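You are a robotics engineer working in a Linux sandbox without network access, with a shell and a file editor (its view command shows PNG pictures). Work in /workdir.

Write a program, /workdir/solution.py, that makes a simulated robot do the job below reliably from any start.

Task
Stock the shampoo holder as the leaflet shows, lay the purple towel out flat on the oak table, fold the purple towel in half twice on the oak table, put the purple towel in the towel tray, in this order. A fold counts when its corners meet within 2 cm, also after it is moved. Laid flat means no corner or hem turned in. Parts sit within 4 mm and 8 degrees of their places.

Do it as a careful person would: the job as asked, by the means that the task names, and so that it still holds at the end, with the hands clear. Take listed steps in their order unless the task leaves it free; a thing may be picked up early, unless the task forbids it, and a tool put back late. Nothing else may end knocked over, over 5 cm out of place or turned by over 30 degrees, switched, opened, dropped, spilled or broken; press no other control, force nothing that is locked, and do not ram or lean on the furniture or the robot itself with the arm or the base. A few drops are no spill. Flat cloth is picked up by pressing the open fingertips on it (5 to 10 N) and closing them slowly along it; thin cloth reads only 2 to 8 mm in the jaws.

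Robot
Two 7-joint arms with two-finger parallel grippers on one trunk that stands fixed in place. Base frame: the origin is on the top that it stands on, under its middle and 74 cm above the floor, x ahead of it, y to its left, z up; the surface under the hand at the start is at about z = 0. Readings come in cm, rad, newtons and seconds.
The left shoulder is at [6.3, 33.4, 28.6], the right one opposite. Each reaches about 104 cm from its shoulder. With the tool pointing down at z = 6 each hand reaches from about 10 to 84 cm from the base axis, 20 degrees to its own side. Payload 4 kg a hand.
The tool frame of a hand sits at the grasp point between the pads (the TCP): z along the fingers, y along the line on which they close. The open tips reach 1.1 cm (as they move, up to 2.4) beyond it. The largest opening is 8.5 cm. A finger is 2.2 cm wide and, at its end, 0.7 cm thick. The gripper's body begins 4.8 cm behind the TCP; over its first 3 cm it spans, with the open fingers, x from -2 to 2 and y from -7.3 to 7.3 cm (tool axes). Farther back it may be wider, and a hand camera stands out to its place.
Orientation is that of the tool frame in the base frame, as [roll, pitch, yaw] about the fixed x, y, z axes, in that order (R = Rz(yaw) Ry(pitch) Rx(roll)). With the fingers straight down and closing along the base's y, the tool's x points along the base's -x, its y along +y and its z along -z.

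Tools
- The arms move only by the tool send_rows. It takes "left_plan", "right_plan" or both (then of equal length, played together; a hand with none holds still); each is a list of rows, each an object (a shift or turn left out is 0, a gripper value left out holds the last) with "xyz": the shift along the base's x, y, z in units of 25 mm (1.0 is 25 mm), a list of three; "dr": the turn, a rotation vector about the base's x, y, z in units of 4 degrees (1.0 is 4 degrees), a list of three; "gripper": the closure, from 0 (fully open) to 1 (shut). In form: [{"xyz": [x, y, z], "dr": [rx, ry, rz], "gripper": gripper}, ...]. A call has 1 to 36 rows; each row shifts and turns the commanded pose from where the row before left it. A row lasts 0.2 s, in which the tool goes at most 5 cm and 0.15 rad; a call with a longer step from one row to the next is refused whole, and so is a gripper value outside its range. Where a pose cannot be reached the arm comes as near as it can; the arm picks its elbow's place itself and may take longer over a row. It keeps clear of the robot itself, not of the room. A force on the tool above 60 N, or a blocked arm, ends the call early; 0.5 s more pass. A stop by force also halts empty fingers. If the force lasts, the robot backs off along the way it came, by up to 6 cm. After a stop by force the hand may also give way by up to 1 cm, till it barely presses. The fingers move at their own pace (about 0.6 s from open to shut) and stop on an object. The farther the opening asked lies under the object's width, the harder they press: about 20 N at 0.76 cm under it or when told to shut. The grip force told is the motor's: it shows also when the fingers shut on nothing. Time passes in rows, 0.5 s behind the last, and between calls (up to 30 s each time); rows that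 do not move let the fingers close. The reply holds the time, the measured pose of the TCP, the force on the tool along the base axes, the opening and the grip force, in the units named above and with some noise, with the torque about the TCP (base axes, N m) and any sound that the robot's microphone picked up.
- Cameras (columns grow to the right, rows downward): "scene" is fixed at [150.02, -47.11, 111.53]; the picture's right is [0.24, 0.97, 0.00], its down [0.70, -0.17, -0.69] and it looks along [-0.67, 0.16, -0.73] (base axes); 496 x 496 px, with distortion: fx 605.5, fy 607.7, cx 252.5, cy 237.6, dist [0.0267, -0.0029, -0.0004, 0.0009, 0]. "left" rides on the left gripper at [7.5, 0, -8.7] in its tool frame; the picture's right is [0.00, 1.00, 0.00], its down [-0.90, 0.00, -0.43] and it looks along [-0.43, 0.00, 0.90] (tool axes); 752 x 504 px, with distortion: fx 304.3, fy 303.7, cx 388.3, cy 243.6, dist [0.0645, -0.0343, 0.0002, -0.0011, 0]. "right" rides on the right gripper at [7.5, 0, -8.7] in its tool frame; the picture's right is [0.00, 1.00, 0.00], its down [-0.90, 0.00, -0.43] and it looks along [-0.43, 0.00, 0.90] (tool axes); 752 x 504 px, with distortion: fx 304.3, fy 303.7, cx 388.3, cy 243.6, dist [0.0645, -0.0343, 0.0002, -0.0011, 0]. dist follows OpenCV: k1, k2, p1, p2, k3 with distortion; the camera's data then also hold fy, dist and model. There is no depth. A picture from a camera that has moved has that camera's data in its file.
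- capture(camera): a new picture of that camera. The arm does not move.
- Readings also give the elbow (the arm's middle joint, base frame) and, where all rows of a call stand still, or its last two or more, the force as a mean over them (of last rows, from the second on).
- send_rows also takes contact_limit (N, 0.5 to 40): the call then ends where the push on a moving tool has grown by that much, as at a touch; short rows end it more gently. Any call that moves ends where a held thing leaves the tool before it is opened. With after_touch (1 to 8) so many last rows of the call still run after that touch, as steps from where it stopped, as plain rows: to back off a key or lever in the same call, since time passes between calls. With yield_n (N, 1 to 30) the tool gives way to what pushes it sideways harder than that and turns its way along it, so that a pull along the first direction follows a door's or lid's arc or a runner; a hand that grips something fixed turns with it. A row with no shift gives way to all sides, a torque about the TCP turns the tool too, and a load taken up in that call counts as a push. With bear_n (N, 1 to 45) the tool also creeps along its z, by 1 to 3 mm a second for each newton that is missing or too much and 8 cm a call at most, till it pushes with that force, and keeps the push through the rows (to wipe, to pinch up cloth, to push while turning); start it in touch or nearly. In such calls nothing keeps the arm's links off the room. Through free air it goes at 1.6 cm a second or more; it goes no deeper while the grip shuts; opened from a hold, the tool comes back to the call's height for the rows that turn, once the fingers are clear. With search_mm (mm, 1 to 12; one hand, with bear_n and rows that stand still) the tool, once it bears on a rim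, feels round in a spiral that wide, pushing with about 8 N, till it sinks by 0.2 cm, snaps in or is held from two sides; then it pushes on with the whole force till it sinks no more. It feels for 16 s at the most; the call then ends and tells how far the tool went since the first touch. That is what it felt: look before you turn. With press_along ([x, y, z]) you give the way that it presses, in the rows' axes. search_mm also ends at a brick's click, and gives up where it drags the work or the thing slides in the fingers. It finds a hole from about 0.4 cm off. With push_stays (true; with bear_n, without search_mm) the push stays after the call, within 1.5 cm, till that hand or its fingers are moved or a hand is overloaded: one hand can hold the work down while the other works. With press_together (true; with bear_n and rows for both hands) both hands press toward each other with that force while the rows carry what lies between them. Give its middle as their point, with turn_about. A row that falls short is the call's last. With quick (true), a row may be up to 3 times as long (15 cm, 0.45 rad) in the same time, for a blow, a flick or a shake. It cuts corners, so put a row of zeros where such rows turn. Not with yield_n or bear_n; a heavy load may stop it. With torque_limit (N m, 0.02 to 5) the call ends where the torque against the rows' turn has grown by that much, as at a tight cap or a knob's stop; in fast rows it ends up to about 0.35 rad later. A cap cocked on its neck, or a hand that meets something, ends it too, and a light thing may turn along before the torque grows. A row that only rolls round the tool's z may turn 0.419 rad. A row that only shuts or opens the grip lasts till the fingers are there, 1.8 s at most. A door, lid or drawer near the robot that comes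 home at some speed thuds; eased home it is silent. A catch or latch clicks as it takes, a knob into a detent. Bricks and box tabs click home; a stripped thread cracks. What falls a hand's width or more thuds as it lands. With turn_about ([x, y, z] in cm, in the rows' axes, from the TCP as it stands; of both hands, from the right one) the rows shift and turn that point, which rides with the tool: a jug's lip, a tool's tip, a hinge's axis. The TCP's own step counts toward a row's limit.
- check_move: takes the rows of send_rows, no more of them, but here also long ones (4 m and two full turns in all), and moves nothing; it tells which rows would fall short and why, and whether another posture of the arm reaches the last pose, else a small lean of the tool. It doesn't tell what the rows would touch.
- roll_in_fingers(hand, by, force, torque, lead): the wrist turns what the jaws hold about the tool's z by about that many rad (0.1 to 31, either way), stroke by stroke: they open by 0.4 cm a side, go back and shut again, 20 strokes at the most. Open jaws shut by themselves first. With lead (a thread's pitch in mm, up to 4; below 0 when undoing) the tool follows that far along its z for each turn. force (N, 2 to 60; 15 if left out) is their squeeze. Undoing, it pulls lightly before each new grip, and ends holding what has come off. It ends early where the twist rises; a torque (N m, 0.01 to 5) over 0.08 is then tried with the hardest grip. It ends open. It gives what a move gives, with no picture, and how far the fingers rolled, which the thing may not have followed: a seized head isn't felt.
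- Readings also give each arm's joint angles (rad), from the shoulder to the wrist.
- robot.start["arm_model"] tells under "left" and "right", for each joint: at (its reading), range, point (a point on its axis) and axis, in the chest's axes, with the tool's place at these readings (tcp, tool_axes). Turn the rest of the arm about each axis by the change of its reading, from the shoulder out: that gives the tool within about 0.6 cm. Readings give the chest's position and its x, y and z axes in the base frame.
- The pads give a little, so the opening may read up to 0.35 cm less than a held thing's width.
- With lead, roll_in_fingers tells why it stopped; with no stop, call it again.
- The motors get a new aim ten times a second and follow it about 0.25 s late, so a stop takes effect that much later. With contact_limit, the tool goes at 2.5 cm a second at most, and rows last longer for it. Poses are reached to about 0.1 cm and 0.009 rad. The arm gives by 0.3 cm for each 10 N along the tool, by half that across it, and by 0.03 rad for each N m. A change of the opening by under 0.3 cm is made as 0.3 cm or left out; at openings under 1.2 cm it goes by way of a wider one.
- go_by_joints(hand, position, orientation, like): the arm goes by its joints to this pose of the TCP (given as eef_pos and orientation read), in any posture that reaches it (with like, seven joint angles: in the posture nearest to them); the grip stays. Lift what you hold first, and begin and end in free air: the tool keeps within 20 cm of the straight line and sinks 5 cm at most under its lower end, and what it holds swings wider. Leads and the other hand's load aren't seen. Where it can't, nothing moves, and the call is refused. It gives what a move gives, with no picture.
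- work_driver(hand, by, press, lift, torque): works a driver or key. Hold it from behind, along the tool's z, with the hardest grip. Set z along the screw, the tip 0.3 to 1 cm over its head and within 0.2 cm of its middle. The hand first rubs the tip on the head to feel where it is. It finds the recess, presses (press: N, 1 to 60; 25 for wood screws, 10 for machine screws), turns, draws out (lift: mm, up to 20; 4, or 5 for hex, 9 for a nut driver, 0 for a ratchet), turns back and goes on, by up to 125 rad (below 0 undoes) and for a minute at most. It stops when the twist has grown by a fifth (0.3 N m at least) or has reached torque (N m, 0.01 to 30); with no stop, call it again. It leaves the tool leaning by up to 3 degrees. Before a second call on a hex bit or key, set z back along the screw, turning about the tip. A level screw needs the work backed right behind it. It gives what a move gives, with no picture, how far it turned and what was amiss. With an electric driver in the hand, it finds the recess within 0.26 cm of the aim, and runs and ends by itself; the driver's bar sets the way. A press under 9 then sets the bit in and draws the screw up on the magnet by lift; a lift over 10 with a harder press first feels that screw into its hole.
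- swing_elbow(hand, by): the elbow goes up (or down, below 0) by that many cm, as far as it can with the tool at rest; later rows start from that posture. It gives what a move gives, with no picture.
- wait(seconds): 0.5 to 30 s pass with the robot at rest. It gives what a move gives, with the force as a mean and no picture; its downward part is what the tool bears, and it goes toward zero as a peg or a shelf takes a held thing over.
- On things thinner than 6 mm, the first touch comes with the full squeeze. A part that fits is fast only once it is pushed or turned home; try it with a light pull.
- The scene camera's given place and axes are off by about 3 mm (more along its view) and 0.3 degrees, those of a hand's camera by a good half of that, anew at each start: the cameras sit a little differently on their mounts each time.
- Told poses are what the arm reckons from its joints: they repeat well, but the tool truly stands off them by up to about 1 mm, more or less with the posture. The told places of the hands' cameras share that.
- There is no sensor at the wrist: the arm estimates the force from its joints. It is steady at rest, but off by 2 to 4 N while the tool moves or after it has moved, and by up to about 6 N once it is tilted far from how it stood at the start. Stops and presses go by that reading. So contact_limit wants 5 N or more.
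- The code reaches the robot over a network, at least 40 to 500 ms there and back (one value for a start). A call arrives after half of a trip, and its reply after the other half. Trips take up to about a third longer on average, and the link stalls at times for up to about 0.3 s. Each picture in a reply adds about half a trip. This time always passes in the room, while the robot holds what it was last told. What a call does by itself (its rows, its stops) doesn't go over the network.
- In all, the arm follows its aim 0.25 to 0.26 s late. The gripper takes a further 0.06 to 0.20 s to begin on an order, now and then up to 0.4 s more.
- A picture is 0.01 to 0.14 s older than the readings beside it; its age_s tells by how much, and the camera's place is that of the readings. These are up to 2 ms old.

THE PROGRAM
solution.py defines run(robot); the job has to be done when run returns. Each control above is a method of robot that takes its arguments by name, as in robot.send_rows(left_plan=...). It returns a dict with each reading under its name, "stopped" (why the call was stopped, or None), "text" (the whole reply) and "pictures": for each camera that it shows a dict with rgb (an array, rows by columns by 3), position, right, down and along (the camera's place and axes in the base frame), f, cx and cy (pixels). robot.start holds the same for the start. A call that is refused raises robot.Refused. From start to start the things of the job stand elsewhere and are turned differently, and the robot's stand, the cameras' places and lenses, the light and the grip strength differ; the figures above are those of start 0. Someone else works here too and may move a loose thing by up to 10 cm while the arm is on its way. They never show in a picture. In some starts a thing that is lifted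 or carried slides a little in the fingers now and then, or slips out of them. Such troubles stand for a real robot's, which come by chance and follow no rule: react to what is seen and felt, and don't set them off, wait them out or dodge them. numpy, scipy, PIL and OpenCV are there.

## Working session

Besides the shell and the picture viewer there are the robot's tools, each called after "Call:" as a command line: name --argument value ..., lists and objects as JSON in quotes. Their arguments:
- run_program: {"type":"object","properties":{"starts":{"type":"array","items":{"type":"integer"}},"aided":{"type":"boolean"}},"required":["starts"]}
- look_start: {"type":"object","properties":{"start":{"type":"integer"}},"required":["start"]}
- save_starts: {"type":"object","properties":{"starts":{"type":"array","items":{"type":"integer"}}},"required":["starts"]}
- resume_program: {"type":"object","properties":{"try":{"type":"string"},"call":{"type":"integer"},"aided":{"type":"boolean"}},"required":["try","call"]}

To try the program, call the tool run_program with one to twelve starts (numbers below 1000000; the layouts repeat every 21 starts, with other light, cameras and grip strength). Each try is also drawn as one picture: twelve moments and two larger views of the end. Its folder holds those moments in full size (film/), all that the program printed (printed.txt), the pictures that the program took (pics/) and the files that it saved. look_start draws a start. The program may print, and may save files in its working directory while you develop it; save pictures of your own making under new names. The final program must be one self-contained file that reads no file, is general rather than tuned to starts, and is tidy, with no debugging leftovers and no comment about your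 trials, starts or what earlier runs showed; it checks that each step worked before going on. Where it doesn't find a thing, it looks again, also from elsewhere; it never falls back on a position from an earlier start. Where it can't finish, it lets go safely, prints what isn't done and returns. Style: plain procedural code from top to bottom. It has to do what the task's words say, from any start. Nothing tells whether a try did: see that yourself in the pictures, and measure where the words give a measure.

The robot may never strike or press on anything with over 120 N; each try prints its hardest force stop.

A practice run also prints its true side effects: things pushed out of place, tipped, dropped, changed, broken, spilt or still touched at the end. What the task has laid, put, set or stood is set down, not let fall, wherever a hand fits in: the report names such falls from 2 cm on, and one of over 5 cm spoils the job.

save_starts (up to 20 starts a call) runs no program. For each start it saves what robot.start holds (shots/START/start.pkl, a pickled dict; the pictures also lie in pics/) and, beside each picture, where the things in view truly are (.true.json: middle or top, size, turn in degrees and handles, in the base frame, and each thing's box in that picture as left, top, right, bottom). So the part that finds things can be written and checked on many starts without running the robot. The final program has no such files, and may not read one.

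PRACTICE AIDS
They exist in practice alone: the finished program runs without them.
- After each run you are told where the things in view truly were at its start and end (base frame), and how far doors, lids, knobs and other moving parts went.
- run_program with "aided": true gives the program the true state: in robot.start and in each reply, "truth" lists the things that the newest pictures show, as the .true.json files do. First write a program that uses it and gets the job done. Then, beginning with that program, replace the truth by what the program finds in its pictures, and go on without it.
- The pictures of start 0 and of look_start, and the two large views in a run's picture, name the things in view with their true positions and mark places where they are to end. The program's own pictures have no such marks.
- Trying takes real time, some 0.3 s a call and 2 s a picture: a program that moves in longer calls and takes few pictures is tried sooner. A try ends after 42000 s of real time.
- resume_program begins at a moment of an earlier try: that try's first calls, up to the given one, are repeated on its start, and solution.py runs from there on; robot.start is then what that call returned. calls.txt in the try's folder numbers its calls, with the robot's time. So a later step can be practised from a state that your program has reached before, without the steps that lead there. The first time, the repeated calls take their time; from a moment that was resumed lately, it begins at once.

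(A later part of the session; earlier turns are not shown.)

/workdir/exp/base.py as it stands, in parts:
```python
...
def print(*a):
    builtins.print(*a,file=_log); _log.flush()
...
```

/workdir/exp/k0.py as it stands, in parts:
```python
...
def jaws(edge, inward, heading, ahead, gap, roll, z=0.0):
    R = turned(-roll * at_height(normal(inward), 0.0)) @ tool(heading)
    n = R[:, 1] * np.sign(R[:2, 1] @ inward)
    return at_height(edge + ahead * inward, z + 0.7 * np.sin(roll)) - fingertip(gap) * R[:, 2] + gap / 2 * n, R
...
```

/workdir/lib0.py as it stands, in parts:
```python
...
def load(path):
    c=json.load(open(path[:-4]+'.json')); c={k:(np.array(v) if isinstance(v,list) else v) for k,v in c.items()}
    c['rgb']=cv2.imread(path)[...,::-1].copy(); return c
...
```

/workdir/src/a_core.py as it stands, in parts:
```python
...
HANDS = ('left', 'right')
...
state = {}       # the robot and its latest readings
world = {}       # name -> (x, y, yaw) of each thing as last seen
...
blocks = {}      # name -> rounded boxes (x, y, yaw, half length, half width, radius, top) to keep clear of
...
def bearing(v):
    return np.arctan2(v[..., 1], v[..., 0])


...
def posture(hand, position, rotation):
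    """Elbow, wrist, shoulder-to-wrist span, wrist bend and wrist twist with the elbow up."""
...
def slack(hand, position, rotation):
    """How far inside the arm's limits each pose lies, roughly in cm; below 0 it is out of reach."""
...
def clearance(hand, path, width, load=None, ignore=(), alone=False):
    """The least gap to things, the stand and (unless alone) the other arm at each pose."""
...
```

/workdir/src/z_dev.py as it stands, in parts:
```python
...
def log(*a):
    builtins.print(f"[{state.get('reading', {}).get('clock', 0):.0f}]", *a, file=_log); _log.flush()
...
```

```bash
cd /workdir; cat > ca.py <<'EOF'
import sys,glob,json,re,numpy as np
run=sys.argv[1]; R=[]
f=lambda v:' '.join(f'{x:+4.1f}' for x in v)
for d in sorted(glob.glob(f'runs/{run}_*')):
    k=0
    for l in open(d+'/log.txt'):
        if 'FOLD' in l: k=0; print(d[5:], l.strip()[:120])
        if 'TROUBLE' in l or 'Error' in l: print('   ',l.strip()[:100]) if len(sys.argv)>2 else 0
        if ' REC ' in l:
            r=json.loads(l.split(' REC ')[1]); C=np.array(r['C']); a=np.array(r['axis']); s=np.array(r['side'])
            D=C[:,1:]-C[:,:1]; al=D[...,:2]@a; sd=D[...,:2]@s
            print(f"  {k} w{r['width']:.1f} st{r['step']:.1f} o{r['off']:.0f} d{r['drag']:.0f} r{r['roll']:+.1f} p{r['pace']:.0f} jaw {r['w'][0]:.2f}>{r['w'][-1]:.2f} | part {f(al[2]-al[0])} z{C[2,3,2]:.0f} | hang {f(-D[3,:,2]-al[0])} z{C[3,0,2]:.0f} | end {f(al[-1]-al[0])} sd {f(sd[-1]-sd[0])} z {' '.join(f'{z:.1f}' for z in C[-1,:,2])} top {r['top']}")
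            k+=1
EOF
python3 ca.py 033
```

```text
033_start0 [382] FOLD 0.79 4.91 [0.83] ([0.22, 0.09, -1.62], [0.2, 0.63, 0.27], 1.84)
  0 w6.0 st1.4 o2 d5 r-0.3 p1 jaw 1.39>6.53 | part +0.0 -0.1 -0.1 z2 | hang -1.1 -2.1 -3.1 z3 | end +1.4 +0.9 +0.7 sd +0.4 -2.0 -0.5 z 0.3 1.2 1.4 1.9 top 3.9
  1 w6.2 st1.2 o0 d2 r-0.1 p1 jaw 1.45>6.77 | part +0.1 -0.1 +0.3 z2 | hang -2.2 -3.1 -4.6 z4 | end +0.9 +1.1 +0.4 sd +0.0 +0.2 +0.6 z 0.5 0.8 1.3 1.8 top 3.9
  2 w5.2 st1.6 o0 d5 r-0.3 p2 jaw 1.48>5.76 | part +0.0 -0.1 -0.0 z1 | hang -3.1 -4.3 -5.0 z4 | end -1.4 -1.8 -2.1 sd +0.7 +1.4 +1.5 z 0.3 1.0 1.5 1.6 top 3.6
  3 w4.4 st1.2 o0 d5 r-0.4 p2 jaw 1.33>4.88 | part +0.3 +0.1 +2.6 z4 | hang -2.1 -4.0 -4.9 z6 | end +0.3 -0.9 -0.6 sd -0.1 +0.1 -1.0 z 0.3 0.8 1.5 1.4 top 3.6
  4 w5.2 st0.7 o0 d5 r-0.4 p2 jaw 1.39>5.71 | part -0.1 +0.0 -0.4 z1 | hang -0.9 -0.9 -1.5 z4 | end +0.1 +1.8 +1.5 sd -1.2 -1.8 -1.3 z 0.5 0.6 1.3 1.6 top 3.7
  5 w5.0 st1.0 o2 d5 r-0.1 p2 jaw 1.21>5.53 | part -0.1 -0.1 +0.0 z1 | hang -1.5 -2.8 -3.1 z4 | end -0.6 -0.3 +0.0 sd +0.6 +0.0 -0.1 z 0.5 1.0 1.4 1.6 top 3.4
  6 w4.3 st1.1 o0 d2 r-0.0 p2 jaw 1.12>4.88 | part -0.1 -0.3 +0.7 z2 | hang -1.7 -2.8 -3.2 z6 | end -1.0 -0.7 -1.3 sd +0.6 +0.1 -0.3 z 0.5 1.3 1.5 1.5 top 4.2
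  7 w5.5 st1.7 o2 d2 r+0.2 p2 jaw 1.28>6.00 | part -0.0 +0.0 -0.1 z2 | hang -1.1 -1.9 -2.8 z4 | end +0.3 +0.2 +0.0 sd +0.3 -1.0 -0.9 z 0.5 1.4 1.4 1.7 top 3.4
  8 w4.8 st1.2 o2 d0 r-0.1 p2 jaw 1.36>5.24 | part +0.1 -0.0 +0.4 z2 | hang -1.5 -1.6 -2.2 z5 | end +0.2 +0.9 +0.9 sd +0.3 -0.4 -0.7 z 0.4 1.4 1.4 1.5 top 3.6
  9 w6.3 st1.8 o2 d2 r-0.7 p2 jaw 1.39>6.92 | part -0.0 -0.1 +0.2 z2 | hang -1.8 -2.5 -2.7 z5 | end -0.6 -0.2 +0.2 sd +0.8 +1.1 +0.7 z 0.3 1.5 1.4 1.6 top 3.9
  10 w6.7 st1.6 o0 d0 r-0.3 p2 jaw 1.48>7.24 | part -0.1 +0.3 +0.5 z2 | hang -3.6 -3.3 -4.0 z3 | end -1.4 +0.9 +1.5 sd +2.2 +0.7 +0.5 z 0.3 1.2 1.3 1.6 top 4.0
  11 w6.3 st1.1 o0 d2 r-0.3 p1 jaw 1.45>6.89 | part +0.3 +0.3 +0.5 z2 | hang -1.6 -1.1 -2.6 z5 | end +0.4 +1.5 +1.4 sd -0.4 -2.7 -2.0 z 0.3 1.1 0.8 1.3 top 4.0
033_start1 [505] FOLD 0.8 4.66 [0.84] ([0.2, 1.5, -0.2], [-0.1, -0.29, -0.4], 1.7)
  0 w4.7 st1.9 o0 d5 r+0.4 p1 jaw 1.23>5.21 | part +0.1 -0.0 +0.2 z2 | hang -0.8 -2.2 -3.7 z5 | end +0.9 +0.0 -0.5 sd -0.3 -0.3 +1.3 z 0.3 0.7 1.5 2.2 top 3.7
  1 w5.8 st0.9 o2 d0 r+0.2 p2 jaw 1.01>6.27 | part -0.0 -0.1 -0.3 z2 | hang -2.6 -2.9 -4.2 z4 | end -0.2 +0.3 +1.0 sd +0.7 -1.0 -0.5 z 0.3 0.8 1.6 2.2 top 3.6
  2 w4.7 st1.2 o2 d0 r+0.1 p2 jaw 1.04>5.15 | part -0.0 +0.0 -0.4 z2 | hang -2.0 -2.4 -4.7 z5 | end +0.2 +0.3 -1.1 sd +0.4 +0.7 +1.1 z 0.3 0.8 1.6 1.6 top 3.5
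  3 w4.7 st1.1 o2 d5 r-0.3 p1 jaw 1.37>5.24 | part -0.0 -0.1 +0.4 z2 | hang -1.3 -1.8 -2.8 z6 | end -0.1 +0.1 -0.2 sd +0.4 +1.9 +1.6 z 0.3 0.7 1.2 0.7 top 3.2
  4 w4.2 st1.3 o0 d5 r-0.2 p2 jaw 1.37>4.68 | part +0.0 +0.0 +0.0 z1 | hang -1.3 -1.8 -2.7 z5 | end -0.3 -0.0 +0.0 sd -0.2 -0.3 -0.2 z 0.3 0.8 1.2 0.5 top 3.4
  5 w7.0 st0.7 o2 d5 r+0.3 p2 jaw 1.71>7.45 | part +0.2 +0.2 +0.6 z1 | hang -1.5 -1.6 -4.0 z6 | end +0.8 +1.4 +0.2 sd -0.3 -0.9 -1.0 z 0.3 0.6 1.0 0.8 top 3.4
  6 w6.3 st1.5 o2 d5 r+0.0 p2 jaw 1.60>6.83 | part +0.6 +0.9 +2.6 z1 | hang -6.5 -5.3 -7.2 z4 | end -4.9 -2.7 -2.6 sd +2.5 +2.0 +0.7 z 0.3 0.3 1.3 1.3 top 3.7
  7 w7.0 st0.8 o0 d2 r+0.0 p2 jaw 1.48>7.53 | part +0.0 +0.1 +0.6 z1 | hang -3.8 -4.1 -7.2 z3 | end -2.6 -0.0 -0.9 sd -0.8 -1.3 -1.5 z 0.3 0.3 0.8 1.5 top 4.0
  8 w5.8 st1.1 o0 d0 r-0.3 p2 jaw 1.48>6.33 | part +1.6 +0.6 +2.6 z4 | hang -0.8 -2.8 -4.4 z6 | end -0.6 +0.3 -0.2 sd -1.1 +0.9 -0.2 z 0.3 0.4 0.7 1.5 top 4.1
  9 w5.3 st1.1 o0 d5 r+0.0 p1 jaw 1.51>5.77 | part +1.9 +0.6 +2.5 z5 | hang -3.2 -4.6 -7.4 z8 | end -0.4 -1.2 -2.6 sd -1.9 +0.2 -1.8 z 0.3 0.3 1.4 2.1 top 5.5
033_start10 [461] FOLD 1.25 5.04 [0.76] ([0.69, 1.71, 0.93], [-0.49, -2.96, -3.7], 3.81)
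  0 w7.5 st1.0 o0 d2 r-0.2 p2 jaw 1.40>8.00 | part +0.0 -0.0 +0.3 z2 | hang -0.8 -1.8 -2.7 z5 | end +0.2 -0.4 -0.3 sd -0.9 -0.7 -0.6 z 0.6 1.8 1.4 2.8 top 3.3
  1 w7.3 st1.9 o0 d5 r-0.1 p2 jaw 1.44>7.76 | part +0.0 +0.2 +0.8 z3 | hang -1.4 -1.8 -2.5 z5 | end -0.4 -0.2 +0.3 sd -0.1 -0.0 +0.8 z 0.6 1.6 1.4 2.7 top 4.5
  2 w4.3 st1.6 o0 d0 r+0.3 p2 jaw 1.08>4.76 | part +0.2 +0.3 -0.3 z2 | hang -0.2 -1.1 -2.8 z6 | end +1.1 +1.0 -0.1 sd -1.2 -1.6 -1.7 z 0.6 1.8 1.4 2.7 top 4.0
  3 w6.0 st1.0 o2 d2 r-0.2 p2 jaw 1.00>6.44 | part -0.1 -0.1 -0.1 z2 | hang -2.2 -2.9 -3.5 z4 | end -1.0 -0.6 -0.8 sd +1.8 -0.1 +0.2 z 0.6 1.8 1.4 2.6 top 3.8
  4 w7.2 st1.0 o0 d0 r+0.2 p1 jaw 1.28>7.76 | part +0.1 +0.1 +0.4 z2 | hang -1.3 -2.3 -3.4 z5 | end -0.4 -1.0 -1.1 sd +0.7 +0.2 +0.8 z 0.5 1.8 1.8 2.5 top 3.7
  5 w6.2 st1.2 o2 d0 r-0.1 p1 jaw 1.12>6.76 | part -0.1 +0.2 -0.0 z2 | hang -1.5 -3.3 -4.3 z3 | end -0.8 -1.9 -1.7 sd -0.0 +0.4 -0.4 z 0.5 1.8 1.5 2.6 top 4.3
  6 w7.3 st1.0 o0 d2 r-0.2 p2 jaw 1.20>7.84 | part -0.1 +1.0 +2.0 z2 | hang -1.5 -2.5 -2.8 z4 | end -0.5 -0.5 -0.1 sd +0.3 +0.8 +1.1 z 0.5 1.8 1.4 2.6 top 4.1
  7 w6.5 st0.9 o2 d5 r-0.1 p2 jaw 1.36>7.04 | part +0.1 +0.5 +1.4 z2 | hang -1.5 -3.3 -2.9 z4 | end -0.1 -1.2 +0.6 sd +0.6 +1.7 +1.2 z 0.4 1.9 1.4 2.5 top 4.3
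  8 w7.4 st1.6 o2 d2 r+0.1 p1 jaw 1.20>7.92 | part +0.1 +0.1 +0.1 z2 | hang -2.9 -4.4 -5.7 z6 | end -1.6 -2.0 -2.4 sd +0.6 +1.0 +0.7 z 0.6 1.7 1.7 2.7 top 3.8
  9 w6.1 st1.2 o0 d2 r-0.0 p2 jaw 1.12>6.60 | part -0.5 +0.2 +0.6 z2 | hang -0.4 -2.4 -3.4 z2 | end +0.7 +0.2 +0.3 sd -0.7 +0.5 +0.5 z 0.5 1.2 1.7 2.8 top 4.2
  10 w4.1 st1.3 o0 d5 r-0.1 p1 jaw 1.24>4.64 | part +0.2 +0.4 +0.7 z2 | hang -0.7 -1.9 -3.7 z6 | end +0.6 +1.7 +1.2 sd +0.3 +0.6 +0.7 z 0.3 0.9 1.5 2.6 top 3.8
  11 w5.0 st0.9 o0 d5 r+0.1 p2 jaw 1.08>5.48 | part -0.2 -0.1 -0.0 z2 | hang -0.8 -2.7 -3.7 z3 | end +3.2 +2.3 +1.8 sd -0.9 -1.1 -0.3 z 0.3 1.3 1.4 2.5 top 3.5
  12 w4.7 st0.8 o2 d0 r+0.2 p1 jaw 0.76>5.20 | part +0.1 -0.0 -0.5 z2 | hang -2.0 -2.3 -4.8 z6 | end -1.4 -1.6 -3.1 sd -0.8 -1.8 -0.1 z 1.2 1.9 1.4 2.6 top 6.3
033_start12 [356] FOLD 0.92 5.15 [0.73] ([1.19, 1.55, 0.21], [-0.12, -1.57, -1.83], 2.2)
  0 w6.8 st1.2 o0 d5 r-0.3 p2 jaw 1.40>7.31 | part -0.1 +0.0 +0.4 z2 | hang -1.4 -2.2 -3.0 z5 | end +0.0 +0.7 +0.3 sd +0.4 +0.5 +1.0 z 0.3 1.2 1.1 2.1 top 3.7
  1 w4.8 st1.7 o0 d0 r+0.3 p2 jaw 0.95>5.35 | part -0.2 -0.1 +0.3 z2 | hang -1.5 -2.8 -3.4 z4 | end +0.2 +0.9 +0.9 sd -1.3 -1.5 -0.3 z 0.3 0.8 0.5 2.0 top 3.6
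  2 w4.8 st1.4 o0 d5 r+0.0 p2 jaw 0.87>5.29 | part +0.0 +0.0 -0.2 z2 | hang -1.7 -3.2 -4.1 z4 | end -0.5 -1.4 -1.6 sd +0.2 -0.5 -0.1 z 0.3 1.3 1.1 2.0 top 3.3
  3 w6.6 st0.8 o0 d5 r-0.1 p1 jaw 1.04>7.08 | part -0.0 -0.0 +0.4 z2 | hang -3.4 -4.1 -4.3 z3 | end -2.2 -1.8 -1.3 sd +1.8 +1.6 +1.1 z 0.3 1.5 1.3 2.1 top 4.0
  4 w6.9 st1.6 o0 d5 r+0.3 p2 jaw 1.32>7.45 | part +0.1 -0.1 +0.2 z2 | hang -2.9 -4.4 -5.3 z2 | end -0.6 -1.5 -1.4 sd +1.9 +1.9 +2.4 z 0.3 1.4 1.3 1.9 top 4.1
  5 w4.7 st1.0 o0 d0 r-0.1 p2 jaw 1.15>5.12 | part +0.0 +0.0 +0.1 z2 | hang -0.8 -1.9 -2.6 z3 | end +0.9 +2.0 +1.7 sd -1.0 -0.8 -0.1 z 0.3 1.1 1.1 1.8 top 3.9
  6 w5.8 st1.2 o0 d0 r-0.1 p2 jaw 1.12>6.27 | part +0.0 -0.1 +0.1 z2 | hang -0.7 -2.8 -2.9 z4 | end +2.0 +0.3 +0.6 sd -1.4 -1.0 -1.4 z 0.3 1.1 1.3 1.9 top 3.3
  7 w5.0 st1.6 o0 d5 r-0.1 p1 jaw 0.95>5.52 | part +0.0 +0.0 +0.2 z2 | hang -1.6 -1.9 -2.8 z5 | end +0.1 +0.4 +0.1 sd -0.6 -0.7 -0.5 z 0.3 1.3 1.3 1.9 top 4.1
  8 w4.6 st1.4 o0 d0 r-0.2 p2 jaw 0.95>5.12 | part +0.1 -0.0 +0.2 z2 | hang -1.5 -1.9 -2.3 z5 | end -0.8 -0.6 -0.5 sd -0.2 -0.8 -0.7 z 0.3 1.5 1.3 1.9 top 3.4
  9 w5.1 st1.1 o2 d0 r-0.1 p1 jaw 0.95>5.63 | part +0.0 +0.0 +0.2 z2 | hang -1.0 -1.4 -2.2 z5 | end +1.3 +2.0 +1.8 sd -0.2 -0.9 -1.2 z 0.3 1.2 1.0 1.8 top 3.3
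  10 w4.7 st1.7 o0 d0 r-0.3 p2 jaw 1.09>5.21 | part +0.1 +0.2 +0.2 z2 | hang -0.2 -1.3 -1.7 z6 | end +1.3 +1.1 +1.2 sd -1.3 -1.5 -1.4 z 0.3 0.8 0.8 1.8 top 3.1
  11 w4.1 st1.9 o0 d5 r-0.0 p1 jaw 1.09>4.65 | part +0.1 +0.1 +0.5 z2 | hang -1.4 -2.3 -2.7 z7 | end +1.0 +0.9 +1.3 sd -0.7 +0.1 -0.2 z 0.3 0.8 0.5 1.4 top 3.2
  12 w5.6 st1.3 o2 d2 r+0.5 p2 jaw 0.95>6.05 | part +0.1 +0.2 +0.2 z1 | hang -2.3 -3.6 -5.7 z7 | end +0.9 +0.8 -0.4 sd +0.1 +1.7 +1.9 z 0.3 0.6 0.7 1.4 top 4.1
  13 w4.2 st1.7 o0 d0 r+0.5 p2 jaw 1.09>4.68 | part -0.0 -0.0 +0.2 z1 | hang -2.8 -3.6 -3.8 z7 | end +0.4 -0.3 +0.1 sd -0.3 -1.1 -1.4 z 0.3 0.9 0.8 1.4 top 3.2
  14 w6.2 st1.8 o0 d2 r+0.3 p1 jaw 1.20>6.75 | part +0.1 -0.0 +0.2 z1 | hang -1.9 -2.7 -3.2 z7 | end +0.6 +0.7 +0.7 sd -1.4 -1.6 -1.7 z 0.3 0.9 0.8 1.6 top 3.0
033_start13 [286] FOLD 0.84 5.05 [0.76] ([0.7, 1.6, 1.39], [-0.21, 0.17, -0.72], 1.61)
  0 w5.0 st1.4 o0 d0 r+0.4 p1 jaw 1.29>5.45 | part +0.0 -0.1 +0.0 z2 | hang -1.1 -2.1 -3.5 z4 | end -0.1 +0.2 -0.9 sd -0.6 -2.0 -1.2 z 0.3 1.3 1.7 2.7 top 3.9
  1 w6.8 st1.2 o0 d2 r+0.0 p1 jaw 1.20>7.31 | part -0.0 -0.1 +0.2 z2 | hang -1.6 -4.3 -5.0 z3 | end -1.0 -1.5 -1.7 sd +0.5 +2.0 +2.3 z 0.3 1.0 1.6 2.6 top 4.2
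  2 w4.1 st1.3 o2 d2 r-0.1 p1 jaw 1.13>4.65 | part +0.0 +0.0 +0.3 z2 | hang -1.2 -2.1 -2.9 z5 | end -0.6 +0.2 -0.1 sd +0.3 -1.3 -0.9 z 0.3 1.3 1.3 2.7 top 4.2
  3 w6.3 st1.1 o2 d5 r-0.0 p2 jaw 1.31>6.83 | part -0.0 +0.1 +0.4 z2 | hang -1.5 -1.9 -2.4 z5 | end -0.8 +0.0 +0.2 sd -1.0 -1.4 -1.7 z 0.3 1.3 0.7 2.6 top 5.1
  4 w6.8 st1.4 o0 d2 r+0.1 p2 jaw 1.31>7.25 | part +0.4 +0.2 +1.0 z2 | hang -2.1 -2.6 -3.1 z6 | end -0.8 +0.1 +0.0 sd +1.3 +0.6 +0.8 z 0.3 1.4 0.8 2.6 top 4.8
  5 w6.0 st1.8 o0 d5 r-0.5 p2 jaw 1.89>6.51 | part +0.0 -0.1 +0.1 z2 | hang -1.9 -2.5 -3.0 z5 | end -1.4 -1.2 -0.7 sd +0.7 +0.2 +0.2 z 0.3 1.3 1.0 2.5 top 4.5
  6 w4.6 st1.6 o0 d2 r-0.2 p1 jaw 1.52>5.04 | part +0.7 +0.1 +0.6 z2 | hang -0.1 -0.9 -2.2 z6 | end +0.6 +1.0 +0.5 sd -0.4 -0.9 -0.6 z 0.3 1.4 0.9 2.4 top 4.6
  7 w5.0 st1.8 o2 d2 r-0.3 p2 jaw 1.47>5.47 | part -0.3 -0.2 +0.1 z2 | hang -1.3 -1.9 -2.7 z5 | end -0.7 -0.2 +0.0 sd -0.9 -1.1 -1.1 z 0.3 1.4 0.9 2.4 top 4.5
  8 w4.2 st1.5 o2 d0 r-0.2 p2 jaw 1.47>4.65 | part +0.9 -0.3 +0.4 z2 | hang -0.3 -1.2 -1.4 z7 | end +0.6 +1.3 +2.1 sd -0.8 -0.4 -0.5 z 0.3 1.4 0.8 2.2 top 4.3
  9 w4.8 st0.9 o0 d5 r-0.4 p1 jaw 1.40>5.31 | part +0.8 -0.2 +0.1 z2 | hang +0.4 -0.8 -2.2 z7 | end +1.1 +1.2 +1.2 sd -0.3 -0.2 -0.1 z 0.3 1.5 0.6 2.3 top 4.4
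  10 w6.8 st0.8 o0 d5 r+0.2 p2 jaw 1.45>7.36 | part +0.8 -0.3 +0.1 z1 | hang -1.7 -2.9 -5.2 z6 | end -0.4 -1.0 -2.4 sd -0.3 +1.6 +2.0 z 0.3 1.4 0.9 2.3 top 4.7
  11 w6.8 st1.1 o0 d2 r-0.1 p2 jaw 1.45>7.41 | part +0.6 -0.2 +0.7 z2 | hang -1.2 -2.0 -3.1 z5 | end +0.4 +0.7 +0.7 sd +0.0 +0.5 -0.3 z 0.3 1.4 0.8 2.5 top 4.6
  12 w6.4 st1.6 o0 d5 r-0.1 p2 jaw 1.40>6.92 | part +0.6 -0.4 +0.4 z2 | hang -1.0 -1.8 -2.8 z6 | end +1.9 +1.9 +1.8 sd -0.5 +0.0 -0.0 z 0.3 1.5 0.6 2.5 top 4.5
033_start19 [289] FOLD 1.01 5.42 [0.66] ([0.89, -0.1, -0.19], [0.71, 0.3, -1.7], 2.64)
  0 w4.6 st1.7 o0 d2 r-0.3 p1 jaw 1.01>5.07 | part +0.1 +0.1 +0.5 z2 | hang +0.7 -1.1 -1.5 z6 | end +3.0 +2.5 +3.2 sd -2.1 -0.4 -0.4 z 0.3 0.3 1.8 1.9 top 4.0
  1 w6.4 st1.4 o0 d2 r+0.5 p2 jaw 1.52>6.90 | part -0.0 +0.1 +0.4 z2 | hang -3.0 -3.8 -4.5 z7 | end +0.9 +0.9 +0.8 sd +0.4 -0.5 -0.5 z 0.3 0.3 1.8 1.7 top 3.9
  2 w7.1 st1.9 o0 d2 r+0.5 p1 jaw 1.56>7.64 | part -0.1 +0.0 +0.3 z1 | hang -2.6 -4.1 -5.2 z8 | end -0.3 -0.8 -0.8 sd -0.4 +0.4 +0.7 z 0.3 0.3 1.8 1.9 top 4.1
  3 w4.6 st0.9 o0 d5 r+0.5 p1 jaw 1.09>5.11 | part +0.1 +0.0 -0.2 z2 | hang -2.5 -3.6 -4.6 z6 | end -1.4 -0.6 -1.3 sd +1.1 -2.6 -2.7 z 0.3 0.3 2.0 2.1 top 3.7
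  4 w5.8 st1.1 o0 d5 r+0.2 p1 jaw 1.25>6.36 | part -0.1 +0.2 +0.5 z2 | hang -3.1 -4.4 -5.2 z4 | end -1.3 -1.2 -1.6 sd +0.8 +0.9 +1.2 z 0.3 0.6 2.1 2.2 top 3.7
  5 w4.1 st1.7 o0 d0 r-0.1 p2 jaw 1.09>4.60 | part -0.2 +0.4 +1.1 z2 | hang -1.1 -2.7 -3.4 z5 | end -0.4 -1.0 -0.9 sd -0.5 +1.6 +1.8 z 0.3 0.8 2.0 2.2 top 3.6
  6 w4.7 st0.9 o0 d2 r-0.1 p2 jaw 1.05>5.26 | part -0.1 +0.0 +0.3 z2 | hang -0.4 -1.8 -1.7 z6 | end +0.5 +0.5 +1.6 sd -0.4 -0.8 -1.1 z 0.3 0.7 1.9 2.1 top 3.4
  7 w6.2 st1.6 o2 d5 r+0.1 p2 jaw 1.33>6.71 | part -0.0 +0.1 +0.3 z2 | hang -2.9 -3.5 -4.5 z4 | end -1.7 -1.4 -1.4 sd +0.6 +0.3 +0.5 z 0.3 0.9 2.0 2.2 top 3.9
  8 w5.1 st0.8 o2 d0 r-0.5 p2 jaw 1.25>5.69 | part -0.1 -0.2 -0.2 z2 | hang -1.4 -2.2 -2.7 z5 | end -0.7 -1.0 -0.6 sd +0.4 +0.7 +0.5 z 0.3 0.8 2.0 2.1 top 4.1
  9 w4.4 st1.7 o0 d2 r-0.0 p1 jaw 1.33>4.88 | part -0.2 +0.1 +0.7 z2 | hang -1.1 -1.9 -3.2 z4 | end -0.4 +0.7 +0.3 sd +0.1 +1.0 +1.6 z 0.3 0.8 2.0 2.1 top 4.0
  10 w6.5 st0.8 o0 d0 r-0.6 p2 jaw 1.33>7.06 | part -0.1 +0.1 +0.4 z2 | hang -1.5 -2.4 -2.8 z5 | end -0.3 -0.3 +0.6 sd +0.8 +2.3 +2.2 z 0.3 0.6 1.3 1.5 top 4.2
  11 w5.3 st1.4 o2 d0 r-0.1 p1 jaw 1.44>5.85 | part -0.2 +0.6 +0.8 z1 | hang -2.1 +0.5 -1.1 z6 | end -1.5 +2.9 +2.7 sd -0.0 -3.7 -3.5 z 0.3 0.3 0.9 0.8 top 4.5
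  12 w6.2 st1.2 o2 d0 r+0.5 p1 jaw 1.44>6.75 | part -0.5 -0.1 -0.3 z1 | hang -3.1 -3.7 -5.2 z6 | end -2.2 -2.0 -2.4 sd -0.1 +0.2 +0.4 z 0.3 0.4 1.2 1.2 top 4.8
  13 w5.4 st1.1 o0 d5 r+0.4 p2 jaw 1.36>5.93 | part -0.2 +0.0 +0.3 z1 | hang +0.7 -1.9 -3.2 z5 | end +1.2 +0.4 -0.2 sd +0.2 -0.1 +0.5 z 0.3 0.4 1.3 1.7 top 4.4
  14 w6.5 st1.8 o0 d0 r+0.1 p1 jaw 1.44>6.94 | part -0.9 +0.2 +0.7 z1 | hang -1.3 -3.1 -3.7 z5 | end -0.5 -0.6 -0.3 sd +1.9 +3.0 +2.9 z 0.3 0.3 1.1 1.5 top 4.4
  15 w6.8 st1.4 o2 d5 r+0.2 p1 jaw 1.33>7.37 | part -0.5 +0.0 +0.1 z1 | hang -1.0 -2.5 -3.4 z5 | end -0.7 -0.4 -0.1 sd -2.2 -2.7 -2.9 z 0.3 0.4 1.1 1.2 top 4.6
  16 w5.8 st1.2 o2 d2 r-0.3 p1 jaw 1.40>6.28 | part -0.4 -0.3 -0.1 z1 | hang -0.7 -1.9 -2.3 z6 | end -0.3 +0.3 +0.7 sd -1.0 -0.9 -0.9 z 0.3 0.7 0.9 0.9 top 4.7
  17 w6.8 st1.0 o0 d0 r-0.3 p1 jaw 1.48>7.37 | part -0.2 +0.1 +0.4 z1 | hang -0.5 -2.1 -3.1 z5 | end -0.2 +0.9 +0.9 sd +1.0 +0.6 +0.9 z 0.3 0.4 0.9 0.9 top 5.2
  18 w7.0 st1.6 o2 d2 r+0.5 p2 jaw 1.91>7.49 | part +0.9 +0.0 +0.0 z1 | hang -2.6 -4.6 -5.8 z4 | end -2.1 -1.8 -2.2 sd +0.5 -1.7 -1.6 z 0.3 0.3 1.0 1.2 top 4.9
033_start2 [436] FOLD 0.93 4.75 [0.88] ([0.6, 0.8, -0.3], [-0.29, -0.29, 0.3], 1.25)
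  0 w6.4 st1.3 o0 d2 r-0.5 p2 jaw 1.56>6.92 | part +0.0 +0.0 +0.0 z3 | hang -1.2 -1.5 -2.3 z5 | end -0.2 +0.4 +0.0 sd -0.3 -1.1 -0.0 z 0.3 1.0 1.4 2.9 top 4.2
  1 w6.6 st1.1 o0 d0 r-0.1 p1 jaw 1.36>7.16 | part +0.1 +0.0 -0.2 z3 | hang -0.9 -2.1 -2.5 z4 | end +0.2 -0.1 -0.2 sd -0.6 -0.7 -0.1 z 0.3 1.0 1.5 2.7 top 3.8
  2 w7.0 st0.9 o0 d2 r-0.2 p2 jaw 1.12>7.48 | part +0.1 +0.1 -0.2 z3 | hang -2.7 -3.6 -3.7 z2 | end -0.3 +0.4 +0.5 sd +0.6 +0.6 +0.7 z 0.3 0.9 1.5 2.8 top 3.6
  3 w6.8 st1.0 o2 d2 r-0.3 p2 jaw 1.44>7.32 | part +0.0 -0.2 +0.4 z2 | hang -0.5 -1.3 -1.8 z7 | end +0.7 +0.5 +0.3 sd -1.3 -2.3 -2.6 z 0.3 1.1 1.4 2.7 top 4.2
  4 w4.2 st1.0 o0 d2 r+0.5 p1 jaw 0.76>4.67 | part -0.0 +0.0 -0.8 z2 | hang -1.3 -2.8 -4.5 z4 | end +1.4 +0.3 -1.1 sd +0.2 -0.5 +0.3 z 0.3 0.9 1.6 2.7 top 3.7
  5 w7.0 st1.7 o0 d2 r+0.1 p2 jaw 1.12>7.48 | part +0.0 +0.0 +0.6 z2 | hang -3.5 -4.2 -4.4 z3 | end -0.8 -0.1 -0.2 sd +1.1 +1.4 +1.1 z 0.3 1.2 1.3 2.7 top 3.6
  6 w5.0 st1.8 o2 d0 r-0.3 p2 jaw 0.92>5.60 | part +0.0 -0.1 +0.7 z2 | hang -2.2 -2.9 -2.5 z6 | end -0.6 -0.7 +0.3 sd +0.0 +1.2 +0.2 z 0.3 1.0 1.4 2.7 top 4.3
  7 w4.6 st1.7 o0 d0 r-0.0 p1 jaw 0.96>5.08 | part -0.1 +0.1 +0.5 z2 | hang -1.1 -1.6 -1.5 z6 | end +1.6 +2.0 +2.4 sd -1.5 -2.1 -1.7 z 0.3 0.8 1.0 2.6 top 3.5
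  8 w5.0 st1.7 o2 d2 r+0.3 p1 jaw 1.04>5.52 | part -0.0 -0.2 +0.3 z2 | hang -1.7 -2.1 -2.9 z7 | end -0.0 +0.4 +0.1 sd -1.2 -2.0 -1.8 z 0.3 0.9 1.1 2.6 top 3.7
  9 w4.5 st1.7 o2 d5 r+0.3 p2 jaw 1.00>5.00 | part +0.0 +0.0 +0.4 z2 | hang -1.5 -2.3 -2.7 z7 | end -0.7 -0.6 -0.6 sd +0.1 +0.2 -0.3 z 0.3 1.2 1.4 2.7 top 4.5
  10 w4.3 st0.8 o0 d5 r-0.2 p1 jaw 1.00>4.84 | part -0.1 +0.1 +0.5 z2 | hang -0.6 -1.7 -1.5 z8 | end +0.3 +0.3 +0.9 sd -0.0 +0.8 -0.0 z 0.3 1.1 1.3 2.8 top 4.2
  11 w4.7 st0.8 o2 d0 r+0.1 p1 jaw 1.00>5.28 | part -0.1 -0.2 -0.2 z2 | hang -1.1 -2.1 -2.6 z7 | end +0.6 +1.6 +1.8 sd -0.9 -1.2 -1.6 z 0.3 0.9 1.1 2.7 top 4.2
033_start4 [757] FOLD 1.25 4.71 [0.76] ([1.2, 0.42, 0.53], [0.05, -0.15, -1.71], 1.88)
  0 w6.8 st1.9 o0 d5 r-0.3 p1 jaw 1.01>7.27 | part +0.1 +0.0 -0.3 z2 | hang -1.0 -2.4 -4.3 z4 | end -0.2 -0.8 -2.1 sd -0.4 -0.3 +1.2 z 0.6 1.0 2.1 2.3 top 4.0
  1 w7.4 st0.9 o0 d2 r-0.1 p1 jaw 1.31>7.88 | part +0.0 +0.0 +0.2 z2 | hang -3.4 -4.3 -5.5 z2 | end +0.2 +0.1 -0.4 sd +1.6 +0.5 +1.1 z 0.3 1.0 2.1 2.0 top 3.9
  2 w7.5 st0.9 o0 d5 r-0.3 p2 jaw 1.40>7.99 | part +0.0 +0.2 +0.7 z2 | hang -4.3 -4.2 -4.8 z3 | end -2.5 -1.3 -1.5 sd +1.7 +0.6 +1.1 z 0.3 0.8 2.0 2.0 top 3.9
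033_start6 [497] FOLD 1.26 5.36 [0.68] ([0.75, 0.74, -0.43], [-0.76, -0.56, -1.13], 1.3)
  0 w7.4 st0.9 o0 d0 r-0.1 p2 jaw 1.40>7.84 | part +0.0 +0.1 +0.3 z2 | hang -0.9 -1.1 -2.7 z5 | end +0.8 +2.1 +1.6 sd +0.1 -0.8 +0.5 z 0.3 0.6 1.1 1.9 top 3.8
  1 w5.8 st1.4 o2 d2 r+0.2 p1 jaw 0.92>6.32 | part +0.0 -0.1 -0.1 z2 | hang -3.1 -4.3 -5.7 z4 | end -2.1 -1.9 -2.3 sd +1.0 +1.3 +1.5 z 0.3 0.9 1.3 1.9 top 3.9
  2 w7.0 st1.8 o0 d0 r-0.3 p2 jaw 1.32>7.52 | part +0.2 +0.4 +0.8 z2 | hang -4.9 -4.8 -5.6 z2 | end -2.7 -0.1 +0.8 sd +2.2 +1.4 +1.4 z 0.3 0.7 0.6 1.4 top 4.5
  3 w6.3 st1.1 o0 d0 r+0.1 p2 jaw 1.44>6.84 | part +0.4 +0.1 +0.1 z1 | hang -2.7 -4.8 -6.7 z4 | end -1.8 -1.2 -2.1 sd -0.0 +0.3 +0.5 z 0.4 0.4 0.9 1.2 top 3.8
  4 w6.3 st0.8 o0 d5 r-0.5 p1 jaw 1.44>6.88 | part +0.7 +0.3 +0.5 z1 | hang -1.1 -2.8 -4.7 z5 | end -0.6 -0.9 -0.3 sd -0.6 -0.5 -0.8 z 0.4 0.4 1.1 1.4 top 4.1
  5 w5.4 st0.9 o0 d0 r-0.1 p1 jaw 1.40>5.92 | part +0.5 +0.3 -0.1 z1 | hang -2.1 -2.8 -5.3 z4 | end -0.5 -0.4 -2.0 sd -0.8 +0.3 +0.4 z 0.4 0.3 1.2 1.2 top 4.0
  6 w4.0 st1.4 o0 d2 r-0.7 p1 jaw 1.40>4.52 | part +1.4 +0.6 +1.9 z2 | hang -0.9 -1.4 -2.4 z6 | end -0.6 +1.1 +2.4 sd -1.1 -0.7 -1.1 z 0.3 0.6 0.8 0.8 top 4.0
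  7 w7.4 st1.7 o2 d2 r+0.1 p2 jaw 1.44>7.88 | part +2.4 +0.6 +1.2 z1 | hang -5.9 -4.9 -6.2 z5 | end -3.2 -1.8 -1.2 sd -1.0 -1.0 -2.6 z 0.4 0.3 1.1 1.6 top 4.8
033_start8 [285] FOLD 0.71 4.9 [0.89] ([0.51, 1.21, -0.19], [-0.99, -0.59, -1.0], 1.46)
  0 w5.8 st1.5 o0 d2 r+0.1 p1 jaw 1.49>6.40 | part -0.0 -0.3 -0.2 z2 | hang -2.3 -3.5 -4.8 z3 | end +1.2 +0.7 +0.3 sd +0.5 -0.3 +1.6 z 0.3 0.3 1.1 2.1 top 3.7
  1 w4.3 st1.1 o2 d2 r+0.0 p1 jaw 0.89>4.75 | part +0.0 +0.1 +0.3 z2 | hang -2.6 -3.0 -4.7 z4 | end -0.9 -0.6 -0.7 sd +1.2 +1.1 +1.6 z 0.3 0.7 1.1 2.0 top 3.8
  2 w5.7 st1.1 o2 d5 r+0.0 p1 jaw 0.92>6.21 | part +0.1 +0.1 +0.1 z2 | hang -1.9 -2.4 -3.7 z4 | end +0.6 +0.8 +0.4 sd -0.2 -0.7 -0.2 z 0.3 0.5 1.1 2.0 top 3.5
  3 w7.2 st1.0 o0 d0 r-0.0 p1 jaw 1.51>7.75 | part +0.1 +0.2 +0.8 z1 | hang -2.9 -3.0 -3.6 z5 | end -1.3 -0.9 -0.3 sd +1.2 +0.4 +0.0 z 0.3 0.8 1.3 2.0 top 3.3
  4 w5.8 st0.8 o0 d5 r-0.2 p2 jaw 1.00>6.32 | part +0.3 +0.2 +1.0 z2 | hang -4.0 -3.6 -5.3 z4 | end -2.5 -1.7 -2.4 sd +1.5 +1.1 +1.1 z 0.3 0.3 1.2 1.6 top 3.9
  5 w4.3 st1.4 o2 d5 r-0.5 p1 jaw 1.00>4.83 | part +0.7 +0.2 +1.8 z3 | hang -0.9 -1.6 -4.0 z6 | end +0.2 -0.0 -0.5 sd -1.2 +0.2 -0.1 z 0.3 0.6 1.3 1.6 top 4.9
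  6 w7.0 st1.7 o2 d5 r+0.2 p2 jaw 1.16>7.53 | part +0.5 +0.3 +1.0 z2 | hang -3.1 -3.3 -6.3 z3 | end -1.1 -0.4 -2.4 sd -0.6 -1.6 -1.5 z 0.3 0.6 1.2 1.1 top 4.0
  7 w5.2 st1.1 o2 d5 r-0.1 p1 jaw 1.08>5.67 | part +1.1 -0.2 +2.3 z4 | hang -1.8 -0.9 -3.6 z6 | end +1.4 +3.1 +1.7 sd -2.0 -3.8 -4.1 z 0.3 0.8 1.4 1.5 top 3.3
  8 w6.2 st0.9 o0 d5 r-0.3 p1 jaw 1.05>6.72 | part +0.5 -1.0 +2.7 z4 | hang -5.2 -5.0 -6.6 z6 | end -4.2 +0.2 +0.0 sd +2.9 +3.1 +1.5 z 0.3 0.3 1.1 1.4 top 5.0
  9 w7.4 st1.9 o0 d2 r-0.1 p1 jaw 1.19>7.88 | part -0.6 -0.1 -0.9 z1 | hang -0.6 -5.0 -5.8 z2 | end -0.3 -2.2 -2.3 sd -1.2 -1.4 +0.3 z 0.3 0.4 0.9 1.4 top 4.2
033_start8 [779] FOLD 1.02 5.38 [0.73] ([1.19, 1.19, 0.34], [-0.24, -0.34, -1.91], 1.94)
  0 w4.0 st0.8 o2 d2 r+0.1 p2 jaw 0.81>4.51 | part -0.0 +0.1 +0.3 z2 | hang -0.4 -0.5 -3.1 z6 | end +3.3 +4.5 +2.9 sd -1.0 -1.6 +0.9 z 0.3 0.3 0.3 1.6 top 4.5
  1 w6.6 st1.7 o0 d2 r+0.5 p2 jaw 1.00>7.13 | part +0.6 +0.5 +1.2 z1 | hang -6.7 -7.2 -8.6 z4 | end -3.2 -2.8 -3.5 sd +4.1 +1.3 +1.9 z 0.3 1.1 0.8 1.9 top 4.7
  2 w5.2 st1.1 o2 d2 r-0.0 p2 jaw 0.97>5.72 | part +0.4 -0.1 +0.5 z2 | hang -2.7 -3.5 -5.3 z4 | end +0.2 +0.4 -0.2 sd -0.3 -0.4 +0.5 z 0.3 0.9 0.4 1.6 top 3.7
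033_start9 [350] FOLD 0.81 4.61 [1.0] ([0.41, 0.62, -0.67], [0.06, -0.96, 0.36], 1.84)
  0 w4.8 st1.1 o2 d5 r-0.2 p1 jaw 1.00>5.33 | part +0.0 +0.0 -0.3 z2 | hang -0.9 -1.9 -2.4 z4 | end +0.5 +0.3 +0.3 sd -0.9 -2.6 -2.2 z 0.3 1.4 1.5 1.9 top 3.5
  1 w5.9 st1.8 o0 d5 r+0.3 p2 jaw 1.27>6.40 | part +0.0 +0.0 +0.2 z2 | hang -1.9 -3.6 -4.3 z4 | end +0.7 -0.2 -0.3 sd -0.5 -0.4 -0.2 z 0.3 1.2 1.5 1.8 top 3.7
  2 w5.2 st1.2 o0 d0 r+0.1 p1 jaw 1.45>5.65 | part -0.1 -0.1 +0.1 z2 | hang -2.7 -3.3 -3.8 z4 | end -0.8 -0.9 -1.0 sd +0.1 -0.2 -0.1 z 0.3 1.7 1.5 1.7 top 3.6
  3 w4.8 st1.6 o0 d5 r-0.1 p2 jaw 1.32>5.33 | part +0.0 +0.0 +0.3 z2 | hang -1.8 -2.1 -2.7 z4 | end +0.3 +0.6 +0.5 sd -0.0 -0.6 -0.4 z 0.3 1.5 1.5 1.7 top 3.7
  4 w5.8 st1.8 o2 d0 r+0.2 p1 jaw 1.15>6.25 | part +0.0 +0.0 +0.6 z2 | hang -2.6 -3.1 -3.7 z4 | end -1.1 -0.5 -0.3 sd +0.0 -0.0 -0.2 z 0.3 1.5 1.5 1.7 top 3.6
  5 w4.9 st1.6 o0 d0 r-0.4 p2 jaw 1.27>5.45 | part +0.1 -0.1 +0.5 z2 | hang -0.1 -0.6 -1.0 z6 | end +2.5 +2.3 +2.4 sd -0.9 -1.4 -1.5 z 0.3 1.7 1.5 1.7 top 3.6
  6 w7.4 st1.2 o0 d5 r+0.1 p1 jaw 1.52>8.00 | part -0.1 +0.0 +0.5 z2 | hang -1.0 -1.3 -2.1 z6 | end +0.8 +1.0 +0.6 sd -0.4 -0.3 -0.5 z 0.3 1.5 1.4 1.6 top 3.6
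  7 w4.7 st1.1 o2 d0 r-0.4 p2 jaw 0.95>5.20 | part -0.1 -0.2 +0.4 z2 | hang -2.2 -2.9 -3.4 z6 | end -1.7 -1.9 -2.3 sd +1.0 +1.6 +2.2 z 0.3 2.1 1.5 1.9 top 4.3
  8 w4.5 st1.4 o0 d2 r-0.1 p2 jaw 1.12>5.08 | part +0.2 +0.2 +1.0 z2 | hang -0.2 +0.1 +1.7 z6 | end +1.1 +2.0 +4.2 sd -1.2 -2.3 -3.2 z 0.3 1.3 1.4 1.7 top 3.1
```

```bash
cd /workdir && cat > cb.py <<'EOF'
import sys,glob,json,re,numpy as np
run=sys.argv[1]; X=[];Y=[];K=[];Hh=[]
for d in sorted(glob.glob(f'runs/{run}_*')):
    k=0; sp=[]
    for l in open(d+'/log.txt'):
        if 'FOLD' in l: k=0; sp.append('|'+l.split(',')[-1].strip()[:-1])
        if ' REC ' in l:
            r=json.loads(l.split(' REC ')[1]); C=np.array(r['C']); a=np.array(r['axis']); s=np.array(r['side'])
            D=C[:,1:]-C[:,:1]; al=D[...,:2]@a; sd=D[...,:2]@s
            sp.append(f"{np.linalg.norm(C[-1,:,None,:2]-C[-1,:,:2],axis=-1).max():.1f}")
            X.append([1,r['width']-5.75,r['step']-1.3,r['off'],r['drag'],r['roll'],r['pace']-1.5,*al[0],*sd[0]]); Y.append([*(al[-1]-al[0]),*(sd[-1]-sd[0])]); K.append(k); Hh.append(-D[3,:,2]-al[0]); k+=1
    print(d[5:],' '.join(sp))
X,Y,K,Hh=map(np.array,(X,Y,K,Hh)); np.set_printoptions(precision=2,suppress=True,linewidth=150)
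for name,T in (('end',Y),('hang',Hh),('end-hang',Y[:,:3]-Hh)):
    B=np.linalg.lstsq(X,T,rcond=None)[0]; print(name,'sd',T.std(0),'res',(T-X@B).std(0))
    for n,b in zip('1 width step off drag roll pace a2 a3 a4 s2 s3 s4'.split(),B): print('  ',n,b)
print(np.corrcoef((Y-X@np.linalg.lstsq(X,Y,rcond=None)[0]).T))
EOF
python3 cb.py 033; ls runs/031_start13/*.png runs/033_start12/pics | head -30
```

```text
033_start0 |1.84 2.6 2.9 3.7 4.4 3.1 2.6 2.7 2.9 3.5 3.2 5.1 7.7
033_start1 |1.7 2.6 2.4 3.6 3.6 3.6 4.4 4.0 6.3 6.0 4.8
033_start10 |3.81 4.3 3.8 5.7 5.5 5.0 4.8 3.9 3.5 3.0 2.0 1.8 2.4 2.6
033_start12 |2.2 2.4 4.0 3.3 2.6 3.6 2.7 2.3 2.6 2.5 4.3 6.1 6.7 6.5 6.9 8.5
033_start13 |1.61 2.5 1.5 1.9 2.7 3.9 4.3 5.0 5.6 5.8 5.8 4.1 4.0 3.6
033_start17 
033_start19 |2.64 4.2 4.9 4.7 5.0 4.1 2.5 3.1 2.6 2.5 1.5 3.4 6.2 5.8 4.7 5.7 5.3 5.9 6.8 8.1
033_start2 |1.25 2.3 2.8 2.8 4.2 4.7 4.1 2.7 5.1 6.9 6.5 5.9 7.8
033_start4 |1.88 2.6 3.3 3.9
033_start6 |1.3 3.1 2.3 4.2 5.5 5.6 5.5 5.3 7.4
033_start8 |1.46 2.3 2.7 3.3 2.7 3.9 4.1 4.6 5.3 7.3 6.7 |1.94 6.0 3.9 4.4
033_start9 |1.84 3.7 4.0 4.2 4.9 4.9 6.6 7.0 5.0 7.7
end sd [1.32 1.25 1.4  1.05 1.29 1.31] res [1.15 1.09 1.17 0.94 1.18 1.19]
   1 [-0.16  0.63  0.39  0.04 -0.68 -0.34]
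   width [-0.44 -0.34 -0.29  0.35  0.24  0.24]
   step [-0.19 -0.25  0.12 -0.18 -0.16 -0.18]
   off [-0.18 -0.12 -0.11 -0.02 -0.15 -0.18]
   drag [-0.01 -0.06 -0.1   0.01  0.03  0.01]
   roll [ 0.58  0.09 -0.94 -0.08 -0.71 -0.38]
   pace [-0.08 -0.08 -0.01  0.13  0.17  0.09]
   a2 [-0.03 -0.03 -0.08  0.04  0.02  0.07]
   a3 [ 0.18 -0.14  0.03  0.04  0.16  0.29]
   a4 [-0.45 -0.22 -0.39 -0.07 -0.1  -0.26]
   s2 [-0.08 -0.29 -0.37 -0.2   0.13  0.15]
   s3 [ 0.25  0.13  0.22  0.04 -0.1   0.18]
   s4 [-0.31 -0.01 -0.13  0.01 -0.15 -0.38]
hang sd [1.27 1.22 1.51] res [0.98 0.95 1.09]
   1 [-1.67 -2.22 -3.22]
   width [-0.5  -0.43 -0.41]
   step [-0.2  -0.15  0.27]
   off [-0.11  0.06 -0.  ]
   drag [-0.01 -0.04 -0.08]
   roll [-0.69 -1.26 -2.04]
   pace [-0.18 -0.11  0.02]
   a2 [-0.2  -0.11 -0.13]
   a3 [ 0.01 -0.3  -0.16]
   a4 [-0.14  0.11 -0.13]
   s2 [-0.13 -0.32 -0.52]
   s3 [0.18 0.04 0.13]
   s4 [-0.3   0.01 -0.14]
end-hang sd [0.88 0.9  1.04] res [0.73 0.8  0.93]
   1 [1.51 2.85 3.61]
   width [0.06 0.1  0.12]
   step [ 0.01 -0.1  -0.14]
   off [-0.07 -0.18 -0.11]
   drag [ 0.   -0.03 -0.01]
   roll [1.27 1.36 1.1 ]
   pace [ 0.11  0.02 -0.03]
   a2 [0.18 0.08 0.05]
   a3 [0.17 0.16 0.19]
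   a4 [-0.31 -0.33 -0.27]
   s2 [0.05 0.03 0.15]
   s3 [0.07 0.09 0.09]
   s4 [-0.02 -0.01  0.01]
[[ 1.    0.71  0.61 -0.64 -0.45 -0.3 ]
 [ 0.71  1.    0.88 -0.47 -0.5  -0.4 ]
 [ 0.61  0.88  1.   -0.42 -0.46 -0.48]
 [-0.64 -0.47 -0.42  1.    0.66  0.63]
 [-0.45 -0.5  -0.46  0.66  1.    0.88]
 [-0.3  -0.4  -0.48  0.63  0.88  1.  ]]
runs/031_start13/f01_l_shut.png
runs/031_start13/f02_l_p2.png
runs/031_start13/f03_s_p2.png
runs/031_start13/f04_l_p7.png
runs/031_start13/f05_s_p7.png
runs/031_start13/f06_l_p11.png
runs/031_start13/f07_s_p11.png
runs/031_start13/f08_l_p14.png
runs/031_start13/f09_s_p14.png
runs/031_start13/f10_l_p17.png
runs/031_start13/f11_s_p17.png
runs/031_start13/f12_l_free.png
runs/031_start13/f13_l_end.png
runs/031_start13/film.png

runs/033_start12/pics:
000_left.json
000_left.png
000_right.json
000_right.png
000_scene.json
000_scene.png
008_right.json
008_right.png
010_right.json
010_right.png
013_right.json
013_right.png
015_right.json
015_right.png
```

```bash
cd /workdir && cat > t_k4.py <<'EOF'
import pickle,glob,re,numpy as np
src=''.join(open(f'src/{n}').read() for n in ('a_core.py','b_see.py','c_stock.py','d_towel.py'))
exec(src); exec(open('exp/k0.py').read())
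d='runs/029_start13'
for l in open(d+'/log.txt'):
    m=re.match(r'\[(\d+)\]\s+shot (\d+) \w+ call (\d+)',l)
    if m and int(m[1])<=291: n=int(m[2])
s=pickle.load(open(f'{d}/shot{n:03d}.pkl','rb')); state.update(s['state']); world.update(s['world']); blocks.update(s['blocks']); state['reading']=s['reading']
axis=np.array([-0.11,-0.99]); side=np.array([0.99,-0.11]); c=np.array([37.36,29.33]); edge=c+11.15*axis+2*side
for h in HANDS:
  for f in (1,-1):
    for r in (0.6,0.7,0.8,0.9):
        p=jaws(edge,-axis,bearing(f*side),2,5.0,r); print(h,f,r,np.round([slack(h,*p),clearance(h,p,5.0,ignore=['towel'],alone=True)],1),np.round(posture(h,*p)[2:],2))
EOF
python3 t_k4.py
```

```text
left 1 0.6 [16.3 -0.5] [42.35  0.89  1.16]
left 1 0.7 [18.1 -1.5] [44.11  1.    1.21]
left 1 0.8 [18.8 -2.3] [45.92  1.1   1.24]
left 1 0.9 [19.3 -3. ] [47.76  1.21  1.27]
left -1 0.6 [16.3  2.9] [42.35  0.89  4.3 ]
left -1 0.7 [18.1  2.4] [44.11  1.    4.35]
left -1 0.8 [19.9  1.9] [45.92  1.1   4.38]
left -1 0.9 [21.8  1.6] [47.76  1.21  4.41]
right 1 0.6 [ 0.5 -0.5] [47.68  0.32  0.45]
right 1 0.7 [ 3.4 -1.5] [45.41  0.41  0.91]
right 1 0.8 [ 7.7 -2.3] [43.43  0.56  1.18]
right 1 0.9 [12.6 -3. ] [41.82  0.72  1.34]
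right -1 0.6 [0.5 2.9] [47.68  0.32  3.59]
right -1 0.7 [3.4 2.4] [45.41  0.41  4.05]
right -1 0.8 [7.7 1.9] [43.43  0.56  4.32]
right -1 0.9 [12.6  1.6] [41.82  0.72  4.48]
```

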